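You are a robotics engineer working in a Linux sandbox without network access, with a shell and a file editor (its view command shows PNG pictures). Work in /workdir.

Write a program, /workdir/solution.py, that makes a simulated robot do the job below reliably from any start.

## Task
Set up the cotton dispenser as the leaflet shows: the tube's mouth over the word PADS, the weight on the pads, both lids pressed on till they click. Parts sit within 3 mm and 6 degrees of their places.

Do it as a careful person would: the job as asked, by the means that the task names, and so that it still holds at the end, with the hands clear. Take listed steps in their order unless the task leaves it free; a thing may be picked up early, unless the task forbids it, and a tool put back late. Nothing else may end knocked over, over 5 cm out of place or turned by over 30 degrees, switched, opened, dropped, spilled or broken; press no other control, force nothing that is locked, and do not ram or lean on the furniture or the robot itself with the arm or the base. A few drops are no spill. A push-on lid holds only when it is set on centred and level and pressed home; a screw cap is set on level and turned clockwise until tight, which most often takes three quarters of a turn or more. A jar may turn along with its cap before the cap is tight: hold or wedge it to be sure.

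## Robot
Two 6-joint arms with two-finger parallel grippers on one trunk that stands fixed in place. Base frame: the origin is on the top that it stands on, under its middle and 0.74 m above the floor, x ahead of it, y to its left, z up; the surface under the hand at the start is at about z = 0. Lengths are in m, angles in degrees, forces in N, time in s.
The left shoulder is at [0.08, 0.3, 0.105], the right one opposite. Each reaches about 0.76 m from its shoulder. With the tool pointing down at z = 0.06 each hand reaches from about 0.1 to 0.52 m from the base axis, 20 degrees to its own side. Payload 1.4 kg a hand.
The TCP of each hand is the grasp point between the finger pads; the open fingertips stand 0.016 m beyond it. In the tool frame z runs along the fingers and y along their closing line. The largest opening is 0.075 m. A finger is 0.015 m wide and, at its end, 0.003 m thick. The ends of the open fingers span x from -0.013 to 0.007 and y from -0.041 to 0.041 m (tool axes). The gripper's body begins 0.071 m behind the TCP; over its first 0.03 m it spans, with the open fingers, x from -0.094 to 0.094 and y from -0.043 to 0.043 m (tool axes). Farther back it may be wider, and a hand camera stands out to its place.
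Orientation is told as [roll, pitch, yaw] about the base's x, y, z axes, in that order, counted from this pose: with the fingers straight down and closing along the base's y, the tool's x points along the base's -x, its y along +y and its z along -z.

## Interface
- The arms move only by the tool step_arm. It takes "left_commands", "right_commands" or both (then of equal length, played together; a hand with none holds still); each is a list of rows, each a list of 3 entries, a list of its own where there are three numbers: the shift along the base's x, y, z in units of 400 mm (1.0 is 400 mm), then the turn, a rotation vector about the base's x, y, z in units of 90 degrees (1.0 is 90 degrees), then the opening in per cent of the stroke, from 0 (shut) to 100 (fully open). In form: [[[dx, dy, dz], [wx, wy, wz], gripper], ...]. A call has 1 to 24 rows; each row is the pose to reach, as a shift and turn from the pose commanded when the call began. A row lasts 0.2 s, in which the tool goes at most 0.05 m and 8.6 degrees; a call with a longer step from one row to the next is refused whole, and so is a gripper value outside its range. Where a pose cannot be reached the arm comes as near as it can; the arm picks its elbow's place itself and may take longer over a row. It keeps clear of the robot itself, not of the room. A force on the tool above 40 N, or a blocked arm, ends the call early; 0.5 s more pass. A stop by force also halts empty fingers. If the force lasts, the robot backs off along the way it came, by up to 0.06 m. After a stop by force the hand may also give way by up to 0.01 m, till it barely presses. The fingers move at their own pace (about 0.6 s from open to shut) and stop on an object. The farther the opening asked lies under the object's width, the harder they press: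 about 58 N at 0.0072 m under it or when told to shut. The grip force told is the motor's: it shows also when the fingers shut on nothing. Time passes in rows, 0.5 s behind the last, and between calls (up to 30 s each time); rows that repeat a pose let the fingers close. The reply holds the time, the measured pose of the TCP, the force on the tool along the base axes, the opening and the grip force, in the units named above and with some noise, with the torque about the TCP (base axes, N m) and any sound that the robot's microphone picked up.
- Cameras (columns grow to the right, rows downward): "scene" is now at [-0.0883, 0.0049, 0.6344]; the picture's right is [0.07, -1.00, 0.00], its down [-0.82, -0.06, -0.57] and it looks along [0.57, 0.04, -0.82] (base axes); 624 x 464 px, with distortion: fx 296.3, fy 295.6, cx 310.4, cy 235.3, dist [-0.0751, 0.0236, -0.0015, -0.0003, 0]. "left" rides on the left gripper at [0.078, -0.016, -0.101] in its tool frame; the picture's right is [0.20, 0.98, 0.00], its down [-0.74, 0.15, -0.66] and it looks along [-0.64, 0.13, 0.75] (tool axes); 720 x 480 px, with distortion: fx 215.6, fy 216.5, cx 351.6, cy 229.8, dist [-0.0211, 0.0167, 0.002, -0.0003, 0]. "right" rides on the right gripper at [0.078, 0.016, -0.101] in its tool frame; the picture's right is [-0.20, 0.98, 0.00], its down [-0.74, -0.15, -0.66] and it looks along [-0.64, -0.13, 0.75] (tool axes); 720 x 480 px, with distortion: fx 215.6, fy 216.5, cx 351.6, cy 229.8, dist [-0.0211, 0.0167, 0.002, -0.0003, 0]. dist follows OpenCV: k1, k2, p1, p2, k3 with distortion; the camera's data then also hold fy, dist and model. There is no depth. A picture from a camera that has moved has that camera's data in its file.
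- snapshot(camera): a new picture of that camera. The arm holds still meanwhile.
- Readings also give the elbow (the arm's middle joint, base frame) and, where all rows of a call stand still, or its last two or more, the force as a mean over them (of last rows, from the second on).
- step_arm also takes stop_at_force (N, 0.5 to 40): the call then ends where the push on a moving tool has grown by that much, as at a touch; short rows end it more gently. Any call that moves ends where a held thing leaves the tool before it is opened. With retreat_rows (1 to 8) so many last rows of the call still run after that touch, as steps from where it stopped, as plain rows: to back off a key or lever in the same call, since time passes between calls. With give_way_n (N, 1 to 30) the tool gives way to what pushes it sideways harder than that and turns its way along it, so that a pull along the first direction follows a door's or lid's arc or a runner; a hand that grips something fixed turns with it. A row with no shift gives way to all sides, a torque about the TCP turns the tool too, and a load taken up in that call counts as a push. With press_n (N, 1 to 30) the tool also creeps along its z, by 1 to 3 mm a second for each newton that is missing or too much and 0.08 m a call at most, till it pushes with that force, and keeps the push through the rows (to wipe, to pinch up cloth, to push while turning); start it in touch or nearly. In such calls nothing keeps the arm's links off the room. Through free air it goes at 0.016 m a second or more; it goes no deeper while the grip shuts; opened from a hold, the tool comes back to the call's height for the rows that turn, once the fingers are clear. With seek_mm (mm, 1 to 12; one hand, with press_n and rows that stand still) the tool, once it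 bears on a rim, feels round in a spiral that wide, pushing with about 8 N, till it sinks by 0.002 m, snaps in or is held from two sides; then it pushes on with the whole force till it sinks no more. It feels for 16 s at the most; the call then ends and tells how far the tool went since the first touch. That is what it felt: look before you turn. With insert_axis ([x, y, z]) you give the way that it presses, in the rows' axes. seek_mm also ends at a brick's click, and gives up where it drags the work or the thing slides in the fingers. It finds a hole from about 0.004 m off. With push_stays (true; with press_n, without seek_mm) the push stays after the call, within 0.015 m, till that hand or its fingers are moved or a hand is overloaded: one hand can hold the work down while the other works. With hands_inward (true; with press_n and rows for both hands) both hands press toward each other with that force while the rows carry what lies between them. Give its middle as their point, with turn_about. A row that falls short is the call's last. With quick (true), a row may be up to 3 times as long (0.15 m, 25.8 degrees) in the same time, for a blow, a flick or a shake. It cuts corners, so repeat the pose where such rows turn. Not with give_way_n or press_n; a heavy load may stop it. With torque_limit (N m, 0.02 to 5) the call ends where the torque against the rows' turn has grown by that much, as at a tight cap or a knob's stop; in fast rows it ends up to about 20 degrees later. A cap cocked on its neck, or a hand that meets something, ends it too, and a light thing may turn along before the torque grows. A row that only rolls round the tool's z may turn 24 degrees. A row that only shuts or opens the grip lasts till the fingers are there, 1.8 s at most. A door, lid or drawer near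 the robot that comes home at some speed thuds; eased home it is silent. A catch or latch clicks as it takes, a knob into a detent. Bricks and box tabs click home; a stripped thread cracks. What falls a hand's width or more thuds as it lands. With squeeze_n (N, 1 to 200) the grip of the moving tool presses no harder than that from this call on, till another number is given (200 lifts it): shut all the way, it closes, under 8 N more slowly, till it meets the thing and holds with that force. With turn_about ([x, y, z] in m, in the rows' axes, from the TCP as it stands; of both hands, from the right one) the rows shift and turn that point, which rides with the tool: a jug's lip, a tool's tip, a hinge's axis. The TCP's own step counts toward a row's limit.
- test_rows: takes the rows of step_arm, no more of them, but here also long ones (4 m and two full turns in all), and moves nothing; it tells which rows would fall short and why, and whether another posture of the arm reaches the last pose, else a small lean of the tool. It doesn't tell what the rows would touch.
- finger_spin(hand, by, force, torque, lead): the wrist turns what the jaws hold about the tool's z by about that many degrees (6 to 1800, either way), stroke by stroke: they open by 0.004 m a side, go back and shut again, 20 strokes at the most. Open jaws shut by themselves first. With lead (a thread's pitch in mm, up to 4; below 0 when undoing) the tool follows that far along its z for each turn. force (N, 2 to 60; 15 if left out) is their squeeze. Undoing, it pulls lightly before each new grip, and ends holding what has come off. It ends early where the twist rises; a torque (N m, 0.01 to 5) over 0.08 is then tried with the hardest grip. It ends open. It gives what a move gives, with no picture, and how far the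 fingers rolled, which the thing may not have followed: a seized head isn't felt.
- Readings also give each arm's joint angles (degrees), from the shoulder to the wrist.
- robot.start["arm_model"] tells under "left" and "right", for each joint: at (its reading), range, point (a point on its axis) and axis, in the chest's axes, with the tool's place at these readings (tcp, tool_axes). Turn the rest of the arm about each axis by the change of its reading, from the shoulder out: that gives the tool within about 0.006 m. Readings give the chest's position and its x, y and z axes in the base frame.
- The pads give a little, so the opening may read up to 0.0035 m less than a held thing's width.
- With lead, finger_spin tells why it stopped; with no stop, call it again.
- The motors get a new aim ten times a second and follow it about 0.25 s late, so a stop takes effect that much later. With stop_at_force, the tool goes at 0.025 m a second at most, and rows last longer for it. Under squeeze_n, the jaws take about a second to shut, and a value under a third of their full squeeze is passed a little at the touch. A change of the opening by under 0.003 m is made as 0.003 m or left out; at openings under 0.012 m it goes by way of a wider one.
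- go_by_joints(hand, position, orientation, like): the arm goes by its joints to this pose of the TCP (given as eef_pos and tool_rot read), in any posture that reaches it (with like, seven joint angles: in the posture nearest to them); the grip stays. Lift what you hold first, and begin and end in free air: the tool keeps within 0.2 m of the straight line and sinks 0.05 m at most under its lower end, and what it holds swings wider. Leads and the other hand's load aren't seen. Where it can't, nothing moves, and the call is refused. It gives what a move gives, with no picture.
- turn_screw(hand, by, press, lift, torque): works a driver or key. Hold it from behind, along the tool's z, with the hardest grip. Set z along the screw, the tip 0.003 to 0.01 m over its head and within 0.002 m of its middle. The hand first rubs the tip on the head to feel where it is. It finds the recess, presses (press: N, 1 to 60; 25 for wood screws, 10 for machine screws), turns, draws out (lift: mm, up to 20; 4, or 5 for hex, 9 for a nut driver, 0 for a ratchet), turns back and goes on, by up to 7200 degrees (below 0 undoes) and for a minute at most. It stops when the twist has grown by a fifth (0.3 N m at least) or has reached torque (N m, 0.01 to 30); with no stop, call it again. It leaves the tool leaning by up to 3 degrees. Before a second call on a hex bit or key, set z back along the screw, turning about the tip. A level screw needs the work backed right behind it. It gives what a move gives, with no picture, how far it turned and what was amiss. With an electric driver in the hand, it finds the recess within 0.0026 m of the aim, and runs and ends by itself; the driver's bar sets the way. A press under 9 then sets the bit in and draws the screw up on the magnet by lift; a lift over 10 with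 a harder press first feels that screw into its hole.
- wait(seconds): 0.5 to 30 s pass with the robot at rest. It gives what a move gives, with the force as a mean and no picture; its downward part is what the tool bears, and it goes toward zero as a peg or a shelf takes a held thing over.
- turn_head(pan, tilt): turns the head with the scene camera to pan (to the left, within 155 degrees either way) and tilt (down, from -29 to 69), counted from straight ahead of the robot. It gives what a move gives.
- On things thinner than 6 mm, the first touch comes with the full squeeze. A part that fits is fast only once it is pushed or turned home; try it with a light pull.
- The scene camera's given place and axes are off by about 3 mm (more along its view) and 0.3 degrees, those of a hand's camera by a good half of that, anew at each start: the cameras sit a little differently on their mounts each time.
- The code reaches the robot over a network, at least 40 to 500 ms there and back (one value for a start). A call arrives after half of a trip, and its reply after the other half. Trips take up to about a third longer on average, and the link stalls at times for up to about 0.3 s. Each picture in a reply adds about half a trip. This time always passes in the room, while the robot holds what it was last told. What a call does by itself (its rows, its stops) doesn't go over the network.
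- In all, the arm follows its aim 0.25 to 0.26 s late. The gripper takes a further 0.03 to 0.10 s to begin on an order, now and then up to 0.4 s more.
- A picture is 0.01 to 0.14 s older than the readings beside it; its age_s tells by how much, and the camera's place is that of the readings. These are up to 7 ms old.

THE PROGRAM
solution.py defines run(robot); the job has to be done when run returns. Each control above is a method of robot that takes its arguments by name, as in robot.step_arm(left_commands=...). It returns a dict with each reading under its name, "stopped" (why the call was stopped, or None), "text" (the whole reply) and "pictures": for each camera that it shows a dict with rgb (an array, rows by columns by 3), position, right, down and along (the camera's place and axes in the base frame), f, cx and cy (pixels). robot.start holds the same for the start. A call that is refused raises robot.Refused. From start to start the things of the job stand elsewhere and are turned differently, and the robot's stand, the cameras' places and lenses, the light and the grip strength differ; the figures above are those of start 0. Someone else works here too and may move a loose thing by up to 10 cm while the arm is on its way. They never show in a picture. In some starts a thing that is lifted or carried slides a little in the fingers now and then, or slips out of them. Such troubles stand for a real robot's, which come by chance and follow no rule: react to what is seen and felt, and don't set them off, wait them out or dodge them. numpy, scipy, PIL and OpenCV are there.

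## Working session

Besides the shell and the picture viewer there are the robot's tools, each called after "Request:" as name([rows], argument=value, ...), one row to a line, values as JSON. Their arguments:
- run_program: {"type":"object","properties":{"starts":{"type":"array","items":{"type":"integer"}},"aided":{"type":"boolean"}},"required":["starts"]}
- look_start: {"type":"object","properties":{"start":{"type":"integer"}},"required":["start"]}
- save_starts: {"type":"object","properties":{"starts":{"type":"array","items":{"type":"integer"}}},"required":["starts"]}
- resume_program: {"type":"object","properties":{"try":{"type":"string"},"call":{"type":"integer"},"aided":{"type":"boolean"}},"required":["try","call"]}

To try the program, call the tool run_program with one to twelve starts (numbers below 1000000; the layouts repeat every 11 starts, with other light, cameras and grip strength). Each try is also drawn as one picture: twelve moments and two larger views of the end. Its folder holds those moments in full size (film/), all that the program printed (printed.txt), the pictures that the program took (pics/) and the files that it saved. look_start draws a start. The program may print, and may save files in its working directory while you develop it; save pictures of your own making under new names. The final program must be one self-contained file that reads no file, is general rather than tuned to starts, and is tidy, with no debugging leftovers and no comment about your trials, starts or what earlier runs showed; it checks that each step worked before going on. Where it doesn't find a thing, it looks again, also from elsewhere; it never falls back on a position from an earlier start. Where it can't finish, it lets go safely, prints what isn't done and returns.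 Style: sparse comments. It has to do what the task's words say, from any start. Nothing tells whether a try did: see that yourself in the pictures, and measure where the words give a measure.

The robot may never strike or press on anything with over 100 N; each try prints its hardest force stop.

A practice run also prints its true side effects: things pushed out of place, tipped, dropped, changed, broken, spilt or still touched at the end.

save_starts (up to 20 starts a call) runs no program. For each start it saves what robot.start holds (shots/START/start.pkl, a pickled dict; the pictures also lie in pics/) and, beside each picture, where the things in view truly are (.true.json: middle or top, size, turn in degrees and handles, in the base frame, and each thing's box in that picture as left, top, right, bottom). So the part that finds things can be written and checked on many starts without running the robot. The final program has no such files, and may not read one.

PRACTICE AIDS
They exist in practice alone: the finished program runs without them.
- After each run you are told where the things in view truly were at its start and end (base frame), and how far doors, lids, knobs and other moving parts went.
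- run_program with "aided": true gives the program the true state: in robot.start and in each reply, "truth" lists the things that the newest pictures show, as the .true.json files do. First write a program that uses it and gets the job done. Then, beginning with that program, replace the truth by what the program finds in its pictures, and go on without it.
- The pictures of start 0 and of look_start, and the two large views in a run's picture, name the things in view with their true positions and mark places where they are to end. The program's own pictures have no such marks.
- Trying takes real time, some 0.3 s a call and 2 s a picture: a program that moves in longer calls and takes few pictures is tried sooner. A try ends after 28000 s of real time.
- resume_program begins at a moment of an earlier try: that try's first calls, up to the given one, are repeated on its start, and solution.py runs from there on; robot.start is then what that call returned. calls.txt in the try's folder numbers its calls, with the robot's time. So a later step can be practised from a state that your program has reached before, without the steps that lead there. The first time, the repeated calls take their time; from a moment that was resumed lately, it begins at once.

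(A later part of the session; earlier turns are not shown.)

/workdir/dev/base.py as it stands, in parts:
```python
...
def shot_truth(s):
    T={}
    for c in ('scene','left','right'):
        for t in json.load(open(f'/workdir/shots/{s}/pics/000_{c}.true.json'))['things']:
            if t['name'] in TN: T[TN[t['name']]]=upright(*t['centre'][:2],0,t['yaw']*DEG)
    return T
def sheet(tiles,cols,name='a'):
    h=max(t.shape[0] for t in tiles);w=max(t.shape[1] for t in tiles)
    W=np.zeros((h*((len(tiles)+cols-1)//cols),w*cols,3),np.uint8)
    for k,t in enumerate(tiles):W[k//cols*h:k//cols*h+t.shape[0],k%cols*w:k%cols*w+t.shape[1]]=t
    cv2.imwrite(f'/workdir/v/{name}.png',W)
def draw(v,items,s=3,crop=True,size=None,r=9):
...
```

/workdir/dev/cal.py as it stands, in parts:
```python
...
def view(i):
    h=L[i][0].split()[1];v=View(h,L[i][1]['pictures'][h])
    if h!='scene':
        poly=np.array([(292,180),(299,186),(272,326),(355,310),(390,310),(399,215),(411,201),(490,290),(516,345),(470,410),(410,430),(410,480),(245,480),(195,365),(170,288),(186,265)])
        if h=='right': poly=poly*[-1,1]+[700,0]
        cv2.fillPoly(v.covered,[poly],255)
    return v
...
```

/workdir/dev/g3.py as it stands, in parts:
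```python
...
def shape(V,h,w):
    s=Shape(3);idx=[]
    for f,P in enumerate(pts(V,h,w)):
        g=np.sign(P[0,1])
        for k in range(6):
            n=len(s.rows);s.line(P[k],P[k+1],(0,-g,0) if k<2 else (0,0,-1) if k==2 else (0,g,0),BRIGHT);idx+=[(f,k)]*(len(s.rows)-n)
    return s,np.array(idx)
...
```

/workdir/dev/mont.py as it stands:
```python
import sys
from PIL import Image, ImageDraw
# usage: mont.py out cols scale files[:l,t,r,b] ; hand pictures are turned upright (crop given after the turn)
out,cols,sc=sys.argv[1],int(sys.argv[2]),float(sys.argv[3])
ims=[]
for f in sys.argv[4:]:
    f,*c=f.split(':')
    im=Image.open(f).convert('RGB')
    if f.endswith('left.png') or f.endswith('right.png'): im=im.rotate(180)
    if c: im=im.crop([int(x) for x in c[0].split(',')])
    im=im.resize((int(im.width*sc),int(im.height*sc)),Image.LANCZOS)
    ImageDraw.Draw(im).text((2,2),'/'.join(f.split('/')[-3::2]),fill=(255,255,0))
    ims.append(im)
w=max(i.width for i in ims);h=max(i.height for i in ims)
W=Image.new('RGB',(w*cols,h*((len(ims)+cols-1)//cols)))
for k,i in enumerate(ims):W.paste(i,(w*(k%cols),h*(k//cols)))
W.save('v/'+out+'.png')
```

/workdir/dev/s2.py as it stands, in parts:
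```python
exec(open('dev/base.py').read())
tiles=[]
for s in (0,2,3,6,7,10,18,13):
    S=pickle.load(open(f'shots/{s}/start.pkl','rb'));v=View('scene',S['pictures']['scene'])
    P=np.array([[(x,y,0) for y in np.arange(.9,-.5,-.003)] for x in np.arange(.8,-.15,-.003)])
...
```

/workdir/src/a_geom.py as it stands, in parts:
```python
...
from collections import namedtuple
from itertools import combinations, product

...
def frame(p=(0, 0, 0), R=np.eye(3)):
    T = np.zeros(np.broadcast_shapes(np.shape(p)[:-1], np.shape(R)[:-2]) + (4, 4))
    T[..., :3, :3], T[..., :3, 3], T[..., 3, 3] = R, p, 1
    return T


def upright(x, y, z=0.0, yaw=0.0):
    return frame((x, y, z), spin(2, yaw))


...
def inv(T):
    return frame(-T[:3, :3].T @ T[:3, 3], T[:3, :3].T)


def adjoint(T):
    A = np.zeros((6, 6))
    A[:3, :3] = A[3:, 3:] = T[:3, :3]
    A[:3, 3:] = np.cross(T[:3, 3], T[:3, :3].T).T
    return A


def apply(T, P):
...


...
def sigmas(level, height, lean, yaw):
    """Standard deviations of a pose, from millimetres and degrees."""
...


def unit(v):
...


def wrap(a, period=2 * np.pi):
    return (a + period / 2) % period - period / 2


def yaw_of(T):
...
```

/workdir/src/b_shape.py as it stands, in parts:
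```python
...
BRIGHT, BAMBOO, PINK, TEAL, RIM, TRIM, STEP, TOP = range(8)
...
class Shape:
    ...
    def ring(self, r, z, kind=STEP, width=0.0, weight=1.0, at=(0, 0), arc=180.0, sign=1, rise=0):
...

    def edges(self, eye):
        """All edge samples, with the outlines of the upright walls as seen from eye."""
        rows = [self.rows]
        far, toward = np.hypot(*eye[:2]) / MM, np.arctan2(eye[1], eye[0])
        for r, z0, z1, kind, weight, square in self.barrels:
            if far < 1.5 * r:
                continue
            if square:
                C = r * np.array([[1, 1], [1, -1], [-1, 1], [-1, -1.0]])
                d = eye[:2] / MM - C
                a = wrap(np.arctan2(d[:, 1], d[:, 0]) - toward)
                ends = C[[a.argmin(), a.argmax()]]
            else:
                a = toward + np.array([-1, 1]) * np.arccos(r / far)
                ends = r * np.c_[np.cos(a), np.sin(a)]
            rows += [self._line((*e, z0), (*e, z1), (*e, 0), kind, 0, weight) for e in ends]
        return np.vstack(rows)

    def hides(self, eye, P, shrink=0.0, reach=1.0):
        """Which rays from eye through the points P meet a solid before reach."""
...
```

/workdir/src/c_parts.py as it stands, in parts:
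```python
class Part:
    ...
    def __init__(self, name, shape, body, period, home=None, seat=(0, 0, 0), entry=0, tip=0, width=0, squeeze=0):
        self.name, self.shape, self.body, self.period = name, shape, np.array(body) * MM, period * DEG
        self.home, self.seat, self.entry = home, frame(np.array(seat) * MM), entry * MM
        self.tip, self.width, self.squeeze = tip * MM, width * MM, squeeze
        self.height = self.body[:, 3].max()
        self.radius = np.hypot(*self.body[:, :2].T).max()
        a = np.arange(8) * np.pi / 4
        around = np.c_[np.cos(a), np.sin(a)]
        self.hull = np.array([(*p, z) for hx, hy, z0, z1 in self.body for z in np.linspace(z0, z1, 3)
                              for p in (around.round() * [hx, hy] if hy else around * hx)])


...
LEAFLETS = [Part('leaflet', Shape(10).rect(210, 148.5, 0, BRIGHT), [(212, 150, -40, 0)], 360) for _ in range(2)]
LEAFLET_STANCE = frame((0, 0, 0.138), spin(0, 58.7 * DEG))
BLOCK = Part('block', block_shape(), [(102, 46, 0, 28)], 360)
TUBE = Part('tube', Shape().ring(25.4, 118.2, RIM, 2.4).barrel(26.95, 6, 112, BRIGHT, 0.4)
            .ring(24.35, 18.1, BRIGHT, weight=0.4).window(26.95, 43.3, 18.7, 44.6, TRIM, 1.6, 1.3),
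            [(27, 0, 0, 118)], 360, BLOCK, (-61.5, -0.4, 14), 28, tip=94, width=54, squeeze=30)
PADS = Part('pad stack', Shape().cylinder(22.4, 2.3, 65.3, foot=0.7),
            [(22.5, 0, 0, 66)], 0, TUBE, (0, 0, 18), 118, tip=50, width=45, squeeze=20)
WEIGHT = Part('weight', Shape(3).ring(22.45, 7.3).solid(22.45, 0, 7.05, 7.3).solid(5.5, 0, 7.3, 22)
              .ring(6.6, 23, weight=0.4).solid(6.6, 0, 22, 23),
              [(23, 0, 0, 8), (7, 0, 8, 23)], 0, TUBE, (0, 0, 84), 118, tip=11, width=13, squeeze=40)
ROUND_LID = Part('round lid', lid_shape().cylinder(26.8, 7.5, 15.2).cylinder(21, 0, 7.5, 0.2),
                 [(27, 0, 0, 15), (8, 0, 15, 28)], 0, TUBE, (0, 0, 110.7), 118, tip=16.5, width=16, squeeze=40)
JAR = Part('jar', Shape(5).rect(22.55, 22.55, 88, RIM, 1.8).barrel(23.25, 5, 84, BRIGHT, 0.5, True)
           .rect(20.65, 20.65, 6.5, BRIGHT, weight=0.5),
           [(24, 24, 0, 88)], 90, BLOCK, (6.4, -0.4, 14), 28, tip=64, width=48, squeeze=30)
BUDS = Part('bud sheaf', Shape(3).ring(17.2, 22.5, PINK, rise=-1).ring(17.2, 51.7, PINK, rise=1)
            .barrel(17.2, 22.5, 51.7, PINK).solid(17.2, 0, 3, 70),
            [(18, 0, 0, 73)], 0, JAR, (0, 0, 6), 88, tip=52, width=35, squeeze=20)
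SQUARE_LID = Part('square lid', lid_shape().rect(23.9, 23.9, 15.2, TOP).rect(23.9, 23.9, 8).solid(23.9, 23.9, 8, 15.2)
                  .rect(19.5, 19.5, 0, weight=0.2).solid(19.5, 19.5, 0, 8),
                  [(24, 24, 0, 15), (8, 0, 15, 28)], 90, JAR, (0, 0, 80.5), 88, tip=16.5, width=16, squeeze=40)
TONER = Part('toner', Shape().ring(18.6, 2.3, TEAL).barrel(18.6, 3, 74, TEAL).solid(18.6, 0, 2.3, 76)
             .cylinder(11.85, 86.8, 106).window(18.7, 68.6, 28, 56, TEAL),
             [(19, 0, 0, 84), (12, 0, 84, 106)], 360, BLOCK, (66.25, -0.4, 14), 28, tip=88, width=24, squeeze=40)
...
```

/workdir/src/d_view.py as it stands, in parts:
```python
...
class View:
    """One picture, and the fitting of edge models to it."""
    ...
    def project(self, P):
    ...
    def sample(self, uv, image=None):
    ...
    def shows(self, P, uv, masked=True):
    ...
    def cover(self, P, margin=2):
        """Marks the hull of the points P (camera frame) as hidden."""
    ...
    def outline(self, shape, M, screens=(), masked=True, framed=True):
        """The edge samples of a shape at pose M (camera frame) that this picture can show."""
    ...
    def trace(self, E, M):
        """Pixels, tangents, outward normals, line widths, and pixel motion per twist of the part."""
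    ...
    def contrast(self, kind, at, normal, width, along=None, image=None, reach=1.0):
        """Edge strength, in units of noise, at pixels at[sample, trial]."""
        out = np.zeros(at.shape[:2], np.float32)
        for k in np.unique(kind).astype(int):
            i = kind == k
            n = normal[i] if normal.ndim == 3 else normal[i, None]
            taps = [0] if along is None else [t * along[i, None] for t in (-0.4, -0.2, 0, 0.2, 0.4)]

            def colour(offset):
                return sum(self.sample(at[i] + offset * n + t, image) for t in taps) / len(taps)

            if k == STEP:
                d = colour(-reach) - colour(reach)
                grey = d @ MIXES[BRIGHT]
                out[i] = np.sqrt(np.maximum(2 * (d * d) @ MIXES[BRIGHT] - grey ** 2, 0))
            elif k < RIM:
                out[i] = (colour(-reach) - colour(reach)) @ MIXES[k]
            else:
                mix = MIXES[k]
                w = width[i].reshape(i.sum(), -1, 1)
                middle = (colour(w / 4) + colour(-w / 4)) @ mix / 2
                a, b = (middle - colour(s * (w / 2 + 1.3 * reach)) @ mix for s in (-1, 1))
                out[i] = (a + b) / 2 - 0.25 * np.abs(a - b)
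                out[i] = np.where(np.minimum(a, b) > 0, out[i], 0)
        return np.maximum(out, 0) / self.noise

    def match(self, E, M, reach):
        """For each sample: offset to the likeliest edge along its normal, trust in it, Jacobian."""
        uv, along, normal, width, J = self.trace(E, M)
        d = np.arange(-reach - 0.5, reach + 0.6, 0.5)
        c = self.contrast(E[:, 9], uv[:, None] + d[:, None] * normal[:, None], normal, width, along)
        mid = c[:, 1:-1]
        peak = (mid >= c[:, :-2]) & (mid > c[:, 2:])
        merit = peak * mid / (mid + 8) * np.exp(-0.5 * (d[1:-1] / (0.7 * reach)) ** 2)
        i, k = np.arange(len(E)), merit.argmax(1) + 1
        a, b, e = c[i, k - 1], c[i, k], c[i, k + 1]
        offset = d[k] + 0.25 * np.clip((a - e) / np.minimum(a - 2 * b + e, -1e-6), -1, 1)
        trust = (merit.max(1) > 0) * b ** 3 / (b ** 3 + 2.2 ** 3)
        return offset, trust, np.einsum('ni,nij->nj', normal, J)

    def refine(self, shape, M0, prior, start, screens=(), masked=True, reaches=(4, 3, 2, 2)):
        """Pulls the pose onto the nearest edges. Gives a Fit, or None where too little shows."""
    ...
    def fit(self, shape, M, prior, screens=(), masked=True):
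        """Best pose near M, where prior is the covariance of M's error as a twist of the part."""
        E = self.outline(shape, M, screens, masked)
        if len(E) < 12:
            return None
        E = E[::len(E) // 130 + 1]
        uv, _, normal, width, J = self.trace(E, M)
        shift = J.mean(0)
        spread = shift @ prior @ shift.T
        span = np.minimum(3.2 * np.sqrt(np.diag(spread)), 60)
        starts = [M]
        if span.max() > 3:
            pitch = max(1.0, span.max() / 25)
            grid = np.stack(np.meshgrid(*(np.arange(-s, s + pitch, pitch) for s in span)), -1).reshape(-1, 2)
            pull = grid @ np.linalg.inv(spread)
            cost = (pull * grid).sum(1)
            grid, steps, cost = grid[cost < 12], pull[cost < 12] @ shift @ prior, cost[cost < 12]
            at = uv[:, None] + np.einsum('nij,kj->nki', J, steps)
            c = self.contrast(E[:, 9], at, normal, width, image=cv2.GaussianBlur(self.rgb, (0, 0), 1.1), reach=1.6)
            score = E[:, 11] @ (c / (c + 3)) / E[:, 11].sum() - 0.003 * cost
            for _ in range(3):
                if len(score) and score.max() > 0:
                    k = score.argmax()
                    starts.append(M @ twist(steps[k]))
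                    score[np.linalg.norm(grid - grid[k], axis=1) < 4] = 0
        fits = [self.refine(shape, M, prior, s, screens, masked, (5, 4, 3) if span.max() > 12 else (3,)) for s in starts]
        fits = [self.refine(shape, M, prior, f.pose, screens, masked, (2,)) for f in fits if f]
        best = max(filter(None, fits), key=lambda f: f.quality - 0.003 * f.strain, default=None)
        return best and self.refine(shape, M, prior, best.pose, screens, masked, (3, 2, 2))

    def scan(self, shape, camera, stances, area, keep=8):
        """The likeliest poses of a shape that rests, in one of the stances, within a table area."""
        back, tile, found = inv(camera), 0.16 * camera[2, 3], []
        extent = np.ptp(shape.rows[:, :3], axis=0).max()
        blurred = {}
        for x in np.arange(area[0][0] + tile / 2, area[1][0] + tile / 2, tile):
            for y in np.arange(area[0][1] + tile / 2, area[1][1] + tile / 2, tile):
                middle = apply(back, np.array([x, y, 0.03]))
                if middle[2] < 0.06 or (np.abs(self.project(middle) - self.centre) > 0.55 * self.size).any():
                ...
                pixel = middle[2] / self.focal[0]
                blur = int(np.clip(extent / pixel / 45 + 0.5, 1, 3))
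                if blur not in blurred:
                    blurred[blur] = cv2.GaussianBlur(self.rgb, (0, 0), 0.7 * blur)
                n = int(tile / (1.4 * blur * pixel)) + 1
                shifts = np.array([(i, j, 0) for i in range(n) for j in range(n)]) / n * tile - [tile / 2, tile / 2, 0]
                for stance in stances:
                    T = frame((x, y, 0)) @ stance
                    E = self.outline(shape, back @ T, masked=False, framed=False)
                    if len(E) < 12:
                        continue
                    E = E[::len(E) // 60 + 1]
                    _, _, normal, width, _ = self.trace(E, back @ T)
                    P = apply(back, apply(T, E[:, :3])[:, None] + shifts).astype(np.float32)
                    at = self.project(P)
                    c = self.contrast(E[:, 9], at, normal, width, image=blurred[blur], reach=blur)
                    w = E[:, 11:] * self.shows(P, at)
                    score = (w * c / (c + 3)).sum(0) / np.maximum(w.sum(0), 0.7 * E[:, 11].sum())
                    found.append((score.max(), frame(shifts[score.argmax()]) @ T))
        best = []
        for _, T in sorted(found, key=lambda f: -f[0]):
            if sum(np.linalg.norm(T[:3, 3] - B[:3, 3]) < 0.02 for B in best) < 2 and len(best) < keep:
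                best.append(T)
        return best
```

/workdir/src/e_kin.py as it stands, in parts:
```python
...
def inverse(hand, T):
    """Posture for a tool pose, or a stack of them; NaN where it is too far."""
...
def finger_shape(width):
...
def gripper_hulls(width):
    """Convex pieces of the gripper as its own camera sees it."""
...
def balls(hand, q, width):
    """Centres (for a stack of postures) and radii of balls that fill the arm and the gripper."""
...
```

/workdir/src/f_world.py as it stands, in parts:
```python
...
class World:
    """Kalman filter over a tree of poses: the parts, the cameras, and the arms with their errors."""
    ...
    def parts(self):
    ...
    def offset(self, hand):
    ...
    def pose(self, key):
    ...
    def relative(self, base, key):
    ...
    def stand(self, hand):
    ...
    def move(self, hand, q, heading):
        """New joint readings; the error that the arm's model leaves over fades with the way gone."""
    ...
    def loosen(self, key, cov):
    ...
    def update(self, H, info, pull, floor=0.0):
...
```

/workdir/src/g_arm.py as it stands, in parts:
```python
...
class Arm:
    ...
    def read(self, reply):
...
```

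View /workdir/v/a.png

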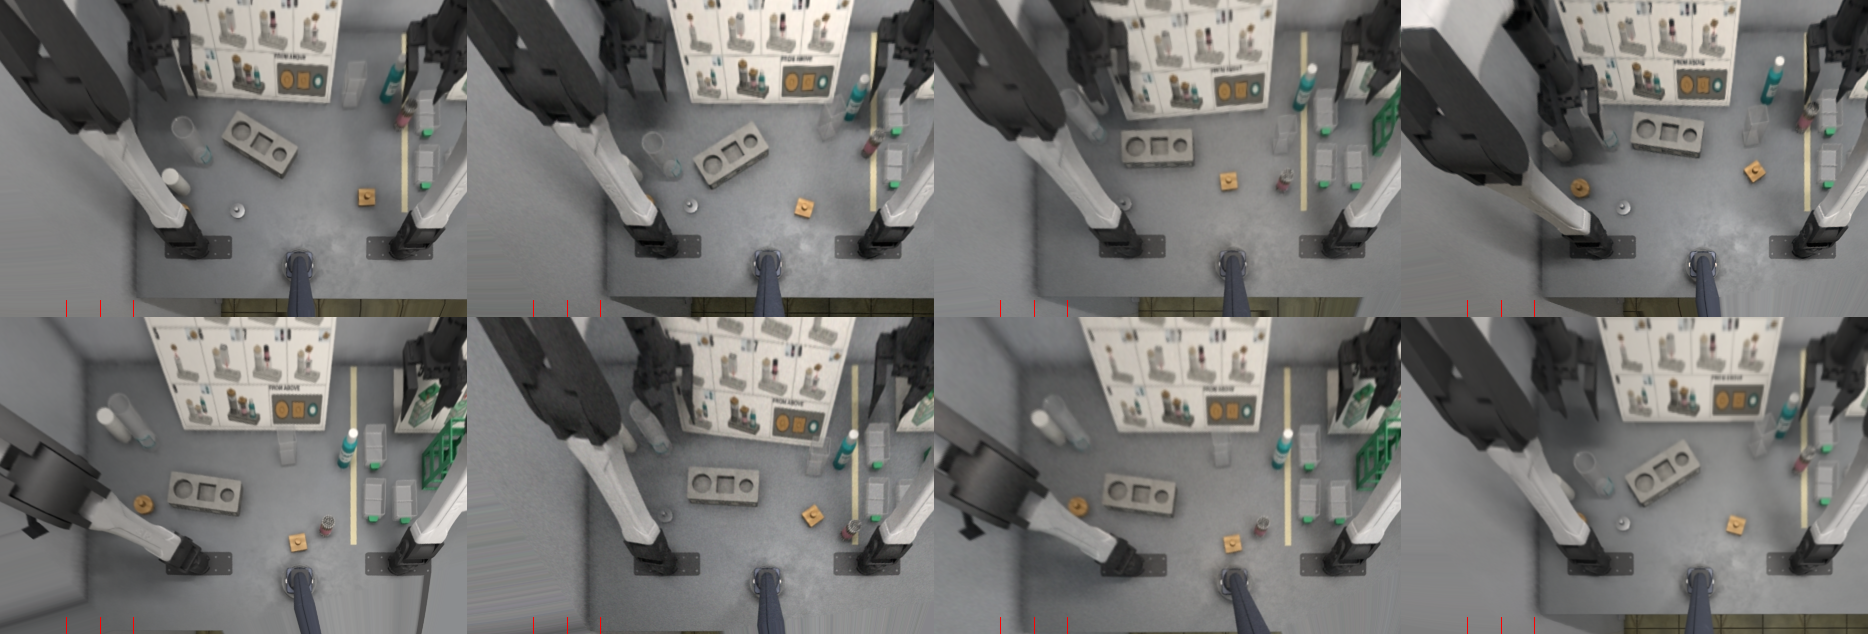

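```bash
cd /workdir && cat > src/h_sight.py <<'E'
# ---------------------------------------------------------------- looking

TABLE = np.array([[0.06, -0.42], [0.62, 0.64]])
MODEL_ERROR = np.diag(sigmas(0.12, 0.2, 0.1, 0.15) ** 2)


def stances(part):
    if part in LEAFLETS:
        return [upright(0, 0, 0, a * DEG) @ LEAFLET_STANCE for a in range(-108, -71, 3)]
    step = {BLOCK: 6, TUBE: 30, TONER: 60}.get(part, 18) * DEG
    return [upright(0, 0, 0, a) for a in np.arange(0, max(part.period - 0.01, 0.01), step)]


class Sight:
    """Takes pictures and feeds what they show to the filter."""

    def __init__(self, robot, world, arms):
        self.robot, self.world, self.arms = robot, world, arms

    def take(self, camera):
        return self.prepare(View(camera, self.robot.snapshot(camera=camera)['pictures'][camera]))

    def prepare(self, view):
        world = self.world
        if view.name == 'scene':
            world.told['scene'] = view.told
        else:
            arm = self.arms[view.name]
            arm.q = inverse(arm.hand, view.told @ inv(world.told[arm.hand]))
            world.move(arm.hand, arm.q, arm.heading)
        back = inv(world.pose(view.name))
        around = unit(np.array([d for d in product((-1, 0, 1), repeat=3) if any(d)]))
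        for hand, arm in self.arms.items():
            if hand == view.name:
                for hull in gripper_hulls(arm.width):
                    view.cover(apply(back @ world.pose(arm.tool), hull))
            else:
                centres, radii = balls(hand, (arm.q + world.offset(hand))[None], arm.width)
                for centre, radius in zip(centres[0], radii):
                    view.cover(apply(back @ world.stand(hand), centre + around * max(0.8 * radius, 0.012)))
        return view

    def find_fingers(self, view):
        """Calibrates a hand camera against the fingers in its picture."""
        arm = self.arms[view.name]
        M, H = self.world.relative(view.name, arm.tool)
        fit = view.fit(finger_shape(arm.width), M, H @ self.world.cov @ H.T + MODEL_ERROR, masked=False)
        if fit and fit.quality > 0.6:
            self.world.update(H, fit.info, fit.pull, MODEL_ERROR)

    def find_wall(self, view, axis, beyond):
        """Where the dark line at a wall's foot crosses the given axis, or None."""
        far, along = np.arange(beyond - 0.03, 0.9, 0.003), np.arange(-0.05, 0.5, 0.005)
        P = np.zeros((len(far), len(along), 3))
        P[..., axis], P[..., 1 - axis] = far[:, None], along
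        P = apply(inv(self.world.pose(view.name)), P)
        uv = view.project(P)
        grey = np.where(view.shows(P, uv), np.log(view.sample(uv).mean(-1) + 1), np.nan)
        dip = np.nan_to_num(np.clip(np.minimum(grey[:-20], grey[20:]) - grey[10:-10], -0.1, 0.2)).mean(1)
        return far[10 + dip.argmax()] if dip.max() > 0.015 else None

    def screens(self, view, part):
        back = inv(self.world.pose(view.name))
        return [(other.shape, back @ self.world.pose(other)) for other in self.world.parts()
                if other is not part and other.shape.solids]

    def share(self, view, part, M):
        """How much of the part's outline nothing hides."""
        whole = view.outline(part.shape, M, framed=False)
        return len(view.outline(part.shape, M, self.screens(view, part))) / max(len(whole), 1)

    def observe(self, view, part, slack=None):
        """Whether the part shows where it is believed to be; None if that place can't be seen.

        slack is the covariance of a disturbance that it may or may not have met.
        """
        world, screens = self.world, self.screens(view, part)
        M, H = world.relative(view.name, part)
        if self.share(view, part, M) < 0.3:
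            return None
        prior = H @ world.cov @ H.T + 4 * MODEL_ERROR
        fit = view.fit(part.shape, M, prior, screens)
        if slack is not None:
            loose = view.fit(part.shape, M, prior + slack, screens)
            if loose and loose.quality > part.proof and (
                    not fit or loose.quality > fit.quality + 0.04 or fit.strain > 14):
                world.loosen(part, slack)
                fit = loose
        if not fit or fit.quality < part.proof or fit.strain > 40:
            return False
        world.update(H, fit.info, fit.pull, MODEL_ERROR * max(1.0, (np.linalg.norm(M[:3, 3]) / 0.2) ** 2))
        return True

    def candidates(self, view, part, poses, area):
        """Fits of the part to whatever in the area isn't explained by other parts, best first."""
        world, camera, covered = self.world, self.world.pose(view.name), view.covered.copy()
        for other in world.parts():
            if other is not part:
                view.cover(apply(inv(camera) @ world.pose(other), other.hull), 1)
        found = []
        for T in view.scan(part.shape, camera, poses, area):
            A = adjoint(frame(R=T[:3, :3].T))
            sigma = sigmas(4, 4, 0.7, 3 if part.radius > 0.1 else 12)
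            M = inv(camera) @ T
            fit = view.refine(part.shape, M, A * sigma ** 2 @ A.T, M)
            if fit:
                share = fit.count / len(view.outline(part.shape, fit.pose, framed=False))
                found.append((fit.quality * min(1.0, 0.4 + share) - 0.003 * fit.strain, T, camera @ fit.pose))
        view.covered = covered
        return sorted(found, key=lambda f: -f[0])


E
sed -i 's/        self.height = self.body\[:, 3\].max()/        self.height, self.proof = self.body[:, 3].max(), 0.45 if shape.solids else 0.33/' src/c_parts.py
cat > dev/s3.py <<'E'
exec(open('dev/base.py').read())
class R: pass
for s in eval(sys.argv[1]):
    r=R();r.start=S=pickle.load(open(f'shots/{s}/start.pkl','rb'));T=shot_truth(s)
    w=World();arms={h:Arm(r,h,w) for h in SIDES};sg=Sight(r,w,arms)
    v=sg.prepare(View('scene',S['pictures']['scene']));out=[];t0=time.time()
    for p in LEAFLETS+[BLOCK,TONER,BUDS,SQUARE_LID,ROUND_LID,PADS,TUBE,WEIGHT,JAR]:
        t=time.time()
        c=sg.candidates(v,p,stances(p),TABLE if p not in LEAFLETS else [[.42,-.75],[.7,.45]])
        if not c: out.append(p.name[:4]+' none');continue
        if p in LEAFLETS:
            if c[0][0]>.4:w.put(p,c[0][2],sigmas(3,3,1,1))
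            out.append('L %.2f'%c[0][0]);continue
        good=[x for x in c if p in T and np.linalg.norm((x[2]-T[p])[:2,3])<.018 and abs(wrap(yaw_of(x[2])-yaw_of(T[p]),p.period or .01))<.5];bad=[x for x in c if p not in T or np.linalg.norm((x[2]-T[p])[:2,3])>.018 or (p is BLOCK and not any(x is g for g in good))]
        sh=sg.share(v,p,inv(v.told)@T[p]) if p in T else 0
        out.append('%s %2d/%2d%s'%(p.name[:4],good[0][0]*100 if good else 0,bad[0][0]*100 if bad else 0,'h' if sh<.7 else ' '))
        if p in T:w.put(p,good[0][2] if good else T[p],sigmas(3,3,1,1))
    print(s,'%.0fs'%(time.time()-t0),' | '.join(out),np.array([sg.find_wall(v,1,.42) or 0,sg.find_wall(v,0,.55) or 0]),flush=True)
E
export OMP_NUM_THREADS=1; python dev/s3.py "range(0,7)" > /tmp/o1 2>&1 & python dev/s3.py "range(7,14)" > /tmp/o2 2>&1; wait; cat /tmp/o1 /tmp/o2
```

```text
0 22s L 0.83 | L 0.37 | bloc 83/42  | tone 69/35h | bud  75/18  | squa 64/46  | roun  0/42h | pad  83/36  | tube 73/20  | weig 49/46  | jar 42/30  [0.49 0.68]
1 26s L 0.79 | L 0.29 | bloc 80/39  | tone 64/21h | bud  65/21  | squa 58/52  | roun 62/24h | pad   0/43h | tube 71/17  | weig 57/54  | jar 55/37  [0.49 0.66]
2 21s L 0.81 | L 0.65 | bloc 77/34  | tone  0/22  | bud  44/17  | squa 72/36  | roun 45/16h | pad  74/31h | tube 58/19  | weig 54/52  | jar  0/34  [0.49 0.67]
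3 22s L 0.80 | L 0.36 | bloc 77/38  | tone  0/32  | bud  49/42  | squa 79/38  | roun  0/21h | pad   0/39h | tube 47/16  | weig  0/50  | jar  0/23  [0.59 0.81]
4 28s L 0.82 | L 0.31 | bloc 79/38  | tone  0/19h | bud  54/14  | squa 70/53  | roun 70/21  | pad  82/40h | tube 73/15  | weig 50/54  | jar 66/29  [0.49 0.68]
5 26s L 0.82 | L 0.20 | bloc 76/39  | tone 61/39  | bud  56/16  | squa 74/48  | roun  0/33h | pad  77/24  | tube 50/11  | weig 55/42  | jar 51/27  [0.49 0.59]
6 24s L 0.89 | L 0.28 | bloc 80/41  | tone  0/25  | bud  62/17  | squa 51/37  | roun 65/32  | pad   0/32h | tube 53/28h | weig 46/49  | jar 53/30  [0.48 0.66]
7 26s L 0.80 | L 0.15 | bloc 83/38  | tone  0/37  | bud  51/30  | squa 74/40  | roun 66/32  | pad  57/43  | tube 57/30  | weig  0/49h | jar 57/31  [0.64 0.81]
8 22s L 0.87 | L 0.83 | bloc 78/29  | tone  0/38  | bud  57/31  | squa 58/47  | roun 51/39  | pad  82/36  | tube 52/27  | weig  0/51  | jar 34/28  [0.49 0.81]
9 23s L 0.75 | L 0.21 | bloc 74/32  | tone  0/21h | bud  51/31  | squa 72/54  | roun 65/31  | pad   0/46h | tube 37/16h | weig 49/47  | jar 50/45  [0.5  0.69]
10 27s L 0.88 | L 0.10 | bloc 76/38  | tone  0/26  | bud  40/19  | squa 68/37  | roun  0/20h | pad   0/44  | tube 29/10  | weig 39/39  | jar 37/23  [0.54 0.78]
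11 29s L 0.81 | L 0.17 | bloc 83/38  | tone  0/22  | bud  72/15  | squa 71/46  | roun  0/27h | pad  84/27  | tube 64/13  | weig 67/40  | jar 44/30  [0.5  0.68]
12 27s L 0.80 | L 0.18 | bloc 81/42  | tone  0/21h | bud  62/15  | squa 70/43  | roun 66/27h | pad   0/46h | tube 66/16  | weig  0/43  | jar 56/29  [0.49 0.66]
13 22s L 0.86 | L 0.80 | bloc 78/32  | tone  0/38  | bud  53/26  | squa 74/54  | roun 52/39h | pad   0/31h | tube 72/21  | weig 47/51  | jar 47/35  [0.49 0.66]
```

```bash
cd /workdir && cat > dev/s4.py <<'E'
exec(open('dev/base.py').read())
tiles=[]
for p,R in ((WEIGHT,18),(JAR,28)):
  for s in range(20):
    S=pickle.load(open(f'shots/{s}/start.pkl','rb'));v=View('scene',S['pictures']['scene']);T=shot_truth(s)
    if p not in T: tiles.append(tiles[0]*0);continue
    u=v.project(apply(inv(v.told)@T[p],UP*p.height/2)).astype(int)
    im=np.clip((v.rgb[u[1]-R:u[1]+R,u[0]-R:u[0]+R,::-1]/v.level-.35)*220,0,255).astype(np.uint8)
    tiles.append(cv2.resize(im,(150,150),interpolation=cv2.INTER_CUBIC))
sheet(tiles,10)
E
python dev/s4.py
```

```text
(no output)
```

View /workdir/v/a.png

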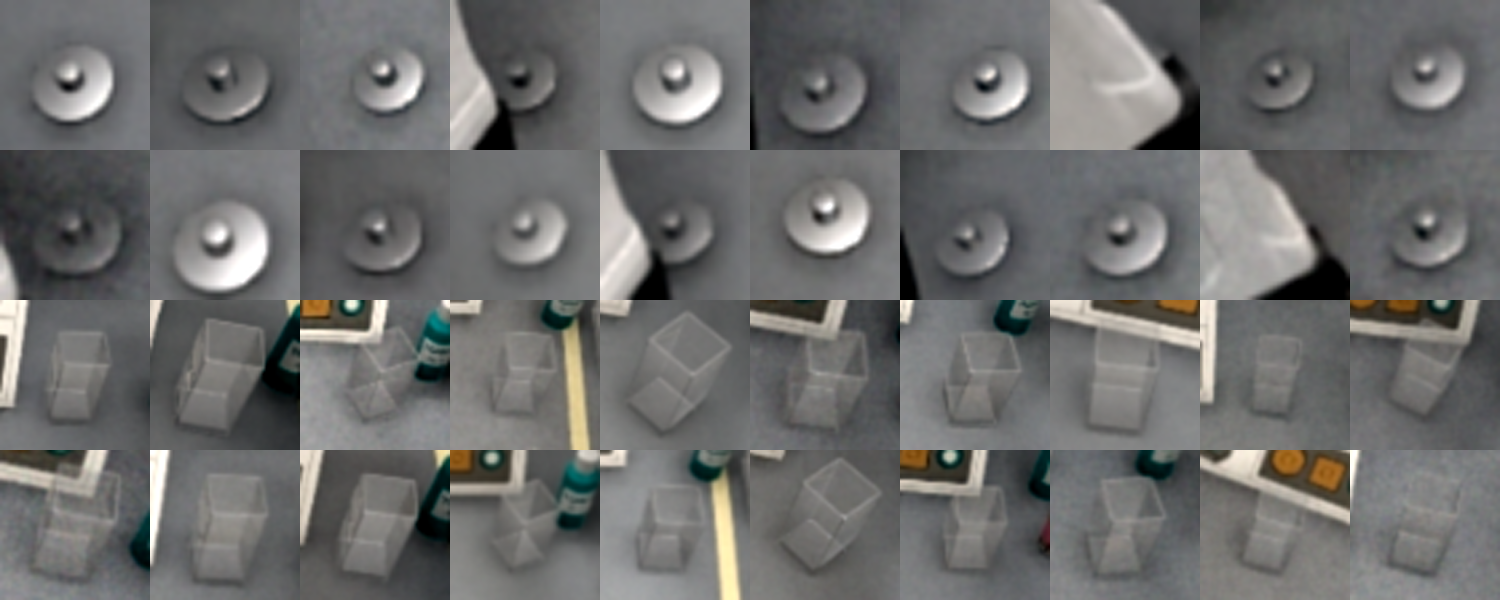

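```bash
cd /workdir && python - <<'E'
s=open('src/d_view.py').read()
s=s.replace('''                out[i] = (a + b) / 2 - 0.25 * np.abs(a - b)
                out[i] = np.where(np.minimum(a, b) > 0, out[i], 0)
        return np.maximum(out, 0) / self.noise''','''                out[i] = (a * b > 0) * ((a + b) / 2 - 0.25 * np.sign(a) * np.abs(a - b))
        return out / self.noise''')
s=s.replace('''normal, width, along)
        mid''','''normal, width, along).clip(0)
        mid''')
s=s.replace("(w * c / (c + 3)).sum(0)","(w * c / (np.abs(c) + 2)).sum(0)")
s=s.replace("E[:, 11] @ (c / (c + 3))","E[:, 11] @ (c / (np.abs(c) + 3))")
s=s.replace("keep=8","keep=12")
s=s.replace('''    def scan(''','''    def support(self, shape, M):
        """Mean edge strength along the outline, from -1 to 1; what is hidden counts against it."""
        E, whole = self.outline(shape, M), self.outline(shape, M, framed=False)
        uv, along, normal, width, _ = self.trace(E, M)
        c = self.contrast(E[:, 9], uv[:, None], normal, width, along)[:, 0]
        return E[:, 11] @ (c / (np.abs(c) + 2)) / max(E[:, 11].sum(), 0.7 * whole[:, 11].sum())

    def scan(''')
s=s.replace("self.outline(shape, back @ T, masked=False, framed=False)","self.outline(shape, back @ T, framed=False)")
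open('src/d_view.py','w').write(s)
s=open('src/b_shape.py').read()
s=s.replace('''    def edges(''','''    def on_table(self):
        """The same shape where it is sure to be brighter than its own shadow."""
        shape = copy(self)
        shape.skin = BRIGHT if self.skin == STEP else self.skin
        return shape

    def edges(''')
open('src/b_shape.py','w').write(s)
s=open('src/a_geom.py').read()
s=s.replace("from itertools","from copy import copy\nfrom itertools");open('src/a_geom.py','w').write(s)
s=open('src/c_parts.py').read()
s=s.replace(".ring(6.6, 23, weight=0.4)",".ring(6.6, 23, TOP, weight=0.4)");open('src/c_parts.py','w').write(s)
s=open('src/h_sight.py').read()
s=s.replace("{BLOCK: 6, TUBE: 30, TONER: 60}.get(part, 18)","{BLOCK: 6, TUBE: 30, TONER: 30}.get(part, 11.25)")
a=s.index("        found = []");b=s.index("        view.covered = covered")
s=s[:a]+'''        shape, found = part.shape.on_table(), []
        for T in view.scan(shape, camera, poses, area):
            A, M = adjoint(frame(R=T[:3, :3].T)), inv(camera) @ T
            fit = view.refine(shape, M, A * sigmas(4, 4, 0.7, 3 if part.radius > 0.1 else 12) ** 2 @ A.T, M)
            if fit and fit.count > 20:
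                found.append((view.support(shape, fit.pose) - 0.003 * fit.strain, T, camera @ fit.pose))
'''+s[b:]
open('src/h_sight.py','w').write(s)
E
export OMP_NUM_THREADS=1; python dev/s3.py "range(0,7)" > /tmp/o1 2>&1 & python dev/s3.py "range(7,14)" > /tmp/o2 2>&1; wait; cat /tmp/o1 /tmp/o2
```

```text
0 27s L 0.94 | L 0.38 | bloc 66/57  | tone 71/35h | bud  76/29  | squa 82/48  | roun 25/37h | pad  87/58  | tube 71/28  | weig 86/79  | jar 53/43  [0.49 0.68]
1 31s L 0.93 | L 0.30 | bloc 69/52  | tone 42/36h | bud  66/29  | squa 83/82  | roun 76/39h | pad   0/61h | tube 73/24  | weig 34/73  | jar 67/34  [0.49 0.66]
2 26s L 0.93 | L 0.55 | bloc 66/47  | tone 60/31  | bud  45/22  | squa 80/36  | roun 30/26h | pad  54/45h | tube 56/22  | weig 49/69  | jar  0/29  [0.49 0.67]
3 25s L 0.92 | L 0.27 | bloc 65/47  | tone  0/44  | bud  43/33  | squa 84/41  | roun  0/39h | pad   0/66h | tube 53/22  | weig 65/71  | jar  0/29  [0.59 0.81]
4 30s L 0.90 | L 0.28 | bloc 77/51  | tone 66/37h | bud  53/27  | squa 84/86  | roun 87/34  | pad  79/67h | tube 67/26  | weig 87/73  | jar 65/33  [0.49 0.68]
5 28s L 0.91 | L 0.20 | bloc 67/51  | tone 63/49  | bud  58/18  | squa 80/36  | roun  0/29h | pad  88/47  | tube 53/21  | weig 73/51  | jar 56/30  [0.49 0.59]
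6 26s L 0.93 | L 0.26 | bloc 67/53  | tone  0/34  | bud  61/23  | squa 81/77  | roun 78/27  | pad  58/46h | tube 33/31h | weig 52/65  | jar 39/33  [0.48 0.66]
7 32s L 0.95 | L 0.19 | bloc 67/50  | tone 67/47  | bud  51/40  | squa 86/83  | roun 82/48  | pad  88/59  | tube 64/32  | weig  0/76h | jar 53/36  [0.64 0.81]
8 26s L 0.88 | L 0.76 | bloc 68/50  | tone  0/40  | bud  56/25  | squa 80/75  | roun 71/31  | pad  86/54  | tube 61/32  | weig 26/72  | jar 47/30  [0.49 0.81]
9 28s L 0.89 | L 0.26 | bloc 69/51  | tone  0/40h | bud  53/27  | squa 83/76  | roun 73/34  | pad   0/57h | tube 35/28h | weig 58/72  | jar 56/32  [0.5  0.69]
10 31s L 0.83 | L 0.10 | bloc 61/45  | tone  0/28  | bud  43/20  | squa 73/42  | roun  0/34h | pad   0/49  | tube 47/17  | weig 57/53  | jar 45/22  [0.54 0.78]
11 31s L 0.92 | L 0.10 | bloc 64/52  | tone 65/31  | bud  66/20  | squa 80/40  | roun 21/29h | pad  75/50  | tube 64/20  | weig 86/68  | jar 51/36  [0.5  0.68]
12 28s L 0.95 | L 0.26 | bloc 68/51  | tone  0/35h | bud  62/23  | squa 83/82  | roun 79/37h | pad   0/63h | tube 65/27  | weig 45/73  | jar 62/35  [0.49 0.66]
13 24s L 0.96 | L 0.77 | bloc 69/52  | tone 75/42  | bud  61/34  | squa 87/42  | roun 36/39h | pad  49/62h | tube 70/30  | weig 61/81  | jar 43/35  [0.49 0.66]
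```

```bash
cd /workdir && python - <<'E'
s=open('src/h_sight.py').read()
s=s.replace("found.append((view.support(shape, fit.pose) - 0.003 * fit.strain,","found.append(((view.support(shape, fit.pose) + 2 * fit.quality) / 3 - 0.003 * fit.strain,")
open('src/h_sight.py','w').write(s)
s=open('dev/s3.py').read()
s=s.replace("class R: pass","class R: pass\ntiles=[]")
s=s.replace("        if p in T:w.put","""        if p in (WEIGHT,JAR,TONER):
            for x in ([good[0][2] if good else T.get(p,np.eye(4)),bad[0][2]] if p is not TONER else [c[0][2]]): tiles.append(draw(v,[(p.shape,inv(v.told)@x)],size=150,r=5))
        if p in T:w.put""")
s+="sheet(tiles,5,sys.argv[2])\n"
open('dev/s3.py','w').write(s)
E
export OMP_NUM_THREADS=1; python dev/s3.py "range(0,7)" b > /tmp/o1 2>&1 & python dev/s3.py "range(7,14)" c > /tmp/o2 2>&1; wait; cat /tmp/o1 /tmp/o2; python dev/mont.py a 2 1 v/b.png v/c.png
```

```text
0 25s L 0.86 | L 0.64 | bloc 74/46  | tone 69/36h | bud  75/21  | squa 68/44  | roun 48/45h | pad  83/50  | tube 73/23  | weig 64/53  | jar 46/35  [0.49 0.68]
1 30s L 0.84 | L 0.30 | bloc 74/41  | tone 71/31h | bud  65/20  | squa 66/64  | roun 67/35h | pad   0/47h | tube 71/19  | weig 34/53  | jar 57/36  [0.49 0.66]
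2 26s L 0.85 | L 0.67 | bloc 72/41  | tone 50/25  | bud  45/20  | squa 75/42  | roun 56/17h | pad  77/33h | tube 57/18  | weig 46/60  | jar  0/33  [0.49 0.67]
3 26s L 0.84 | L 0.40 | bloc 70/40  | tone  0/34  | bud  47/23  | squa 81/42  | roun  0/26h | pad   0/49h | tube 49/23  | weig 59/53  | jar  0/26  [0.59 0.81]
4 32s L 0.84 | L 0.30 | bloc 78/42  | tone 61/24h | bud  54/16  | squa 73/51  | roun 76/34  | pad  81/49h | tube 71/18  | weig 62/48  | jar 66/36  [0.49 0.68]
5 27s L 0.85 | L 0.60 | bloc 72/42  | tone 62/46  | bud  57/16  | squa 76/69  | roun  0/45h | pad  81/39  | tube 51/14  | weig 62/37  | jar 52/34  [0.49 0.59]
6 25s L 0.89 | L 0.29 | bloc 73/45  | tone  0/26  | bud  62/18  | squa 61/51  | roun 70/49  | pad  77/31h | tube 52/33h | weig 43/51  | jar 49/30  [0.48 0.66]
7 30s L 0.85 | L 0.36 | bloc 75/40  | tone 57/41  | bud  51/34  | squa 78/54  | roun 71/37  | pad  67/49  | tube 59/31  | weig  0/48h | jar 57/44  [0.64 0.81]
8 24s L 0.88 | L 0.81 | bloc 74/37  | tone  0/38  | bud  57/29  | squa 66/46  | roun 58/53  | pad  83/46  | tube 55/28  | weig 30/58  | jar 39/30  [0.49 0.81]
9 27s L 0.80 | L 0.22 | bloc 72/45  | tone  0/27h | bud  51/29  | squa 76/71  | roun 68/43  | pad   0/48h | tube 40/21h | weig 50/57  | jar 53/45  [0.5  0.69]
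10 34s L 0.86 | L 0.12 | bloc 69/38  | tone  0/22  | bud  41/19  | squa 70/38  | roun  0/24h | pad   0/43  | tube 35/18  | weig 45/40  | jar 40/22  [0.54 0.78]
11 32s L 0.85 | L 0.15 | bloc 74/42  | tone 62/33  | bud  70/15  | squa 74/33  | roun 39/40h | pad  80/41  | tube 64/15  | weig 74/47  | jar 47/32  [0.5  0.68]
12 28s L 0.85 | L 0.29 | bloc 74/43  | tone  0/24h | bud  62/18  | squa 74/53  | roun 70/40h | pad   0/52h | tube 66/19  | weig 36/55  | jar 57/29  [0.49 0.66]
13 23s L 0.85 | L 0.83 | bloc 73/48  | tone 54/40  | bud  56/25  | squa 78/54  | roun 68/53h | pad  76/45h | tube 71/25  | weig 48/61  | jar 45/30  [0.49 0.66]
```

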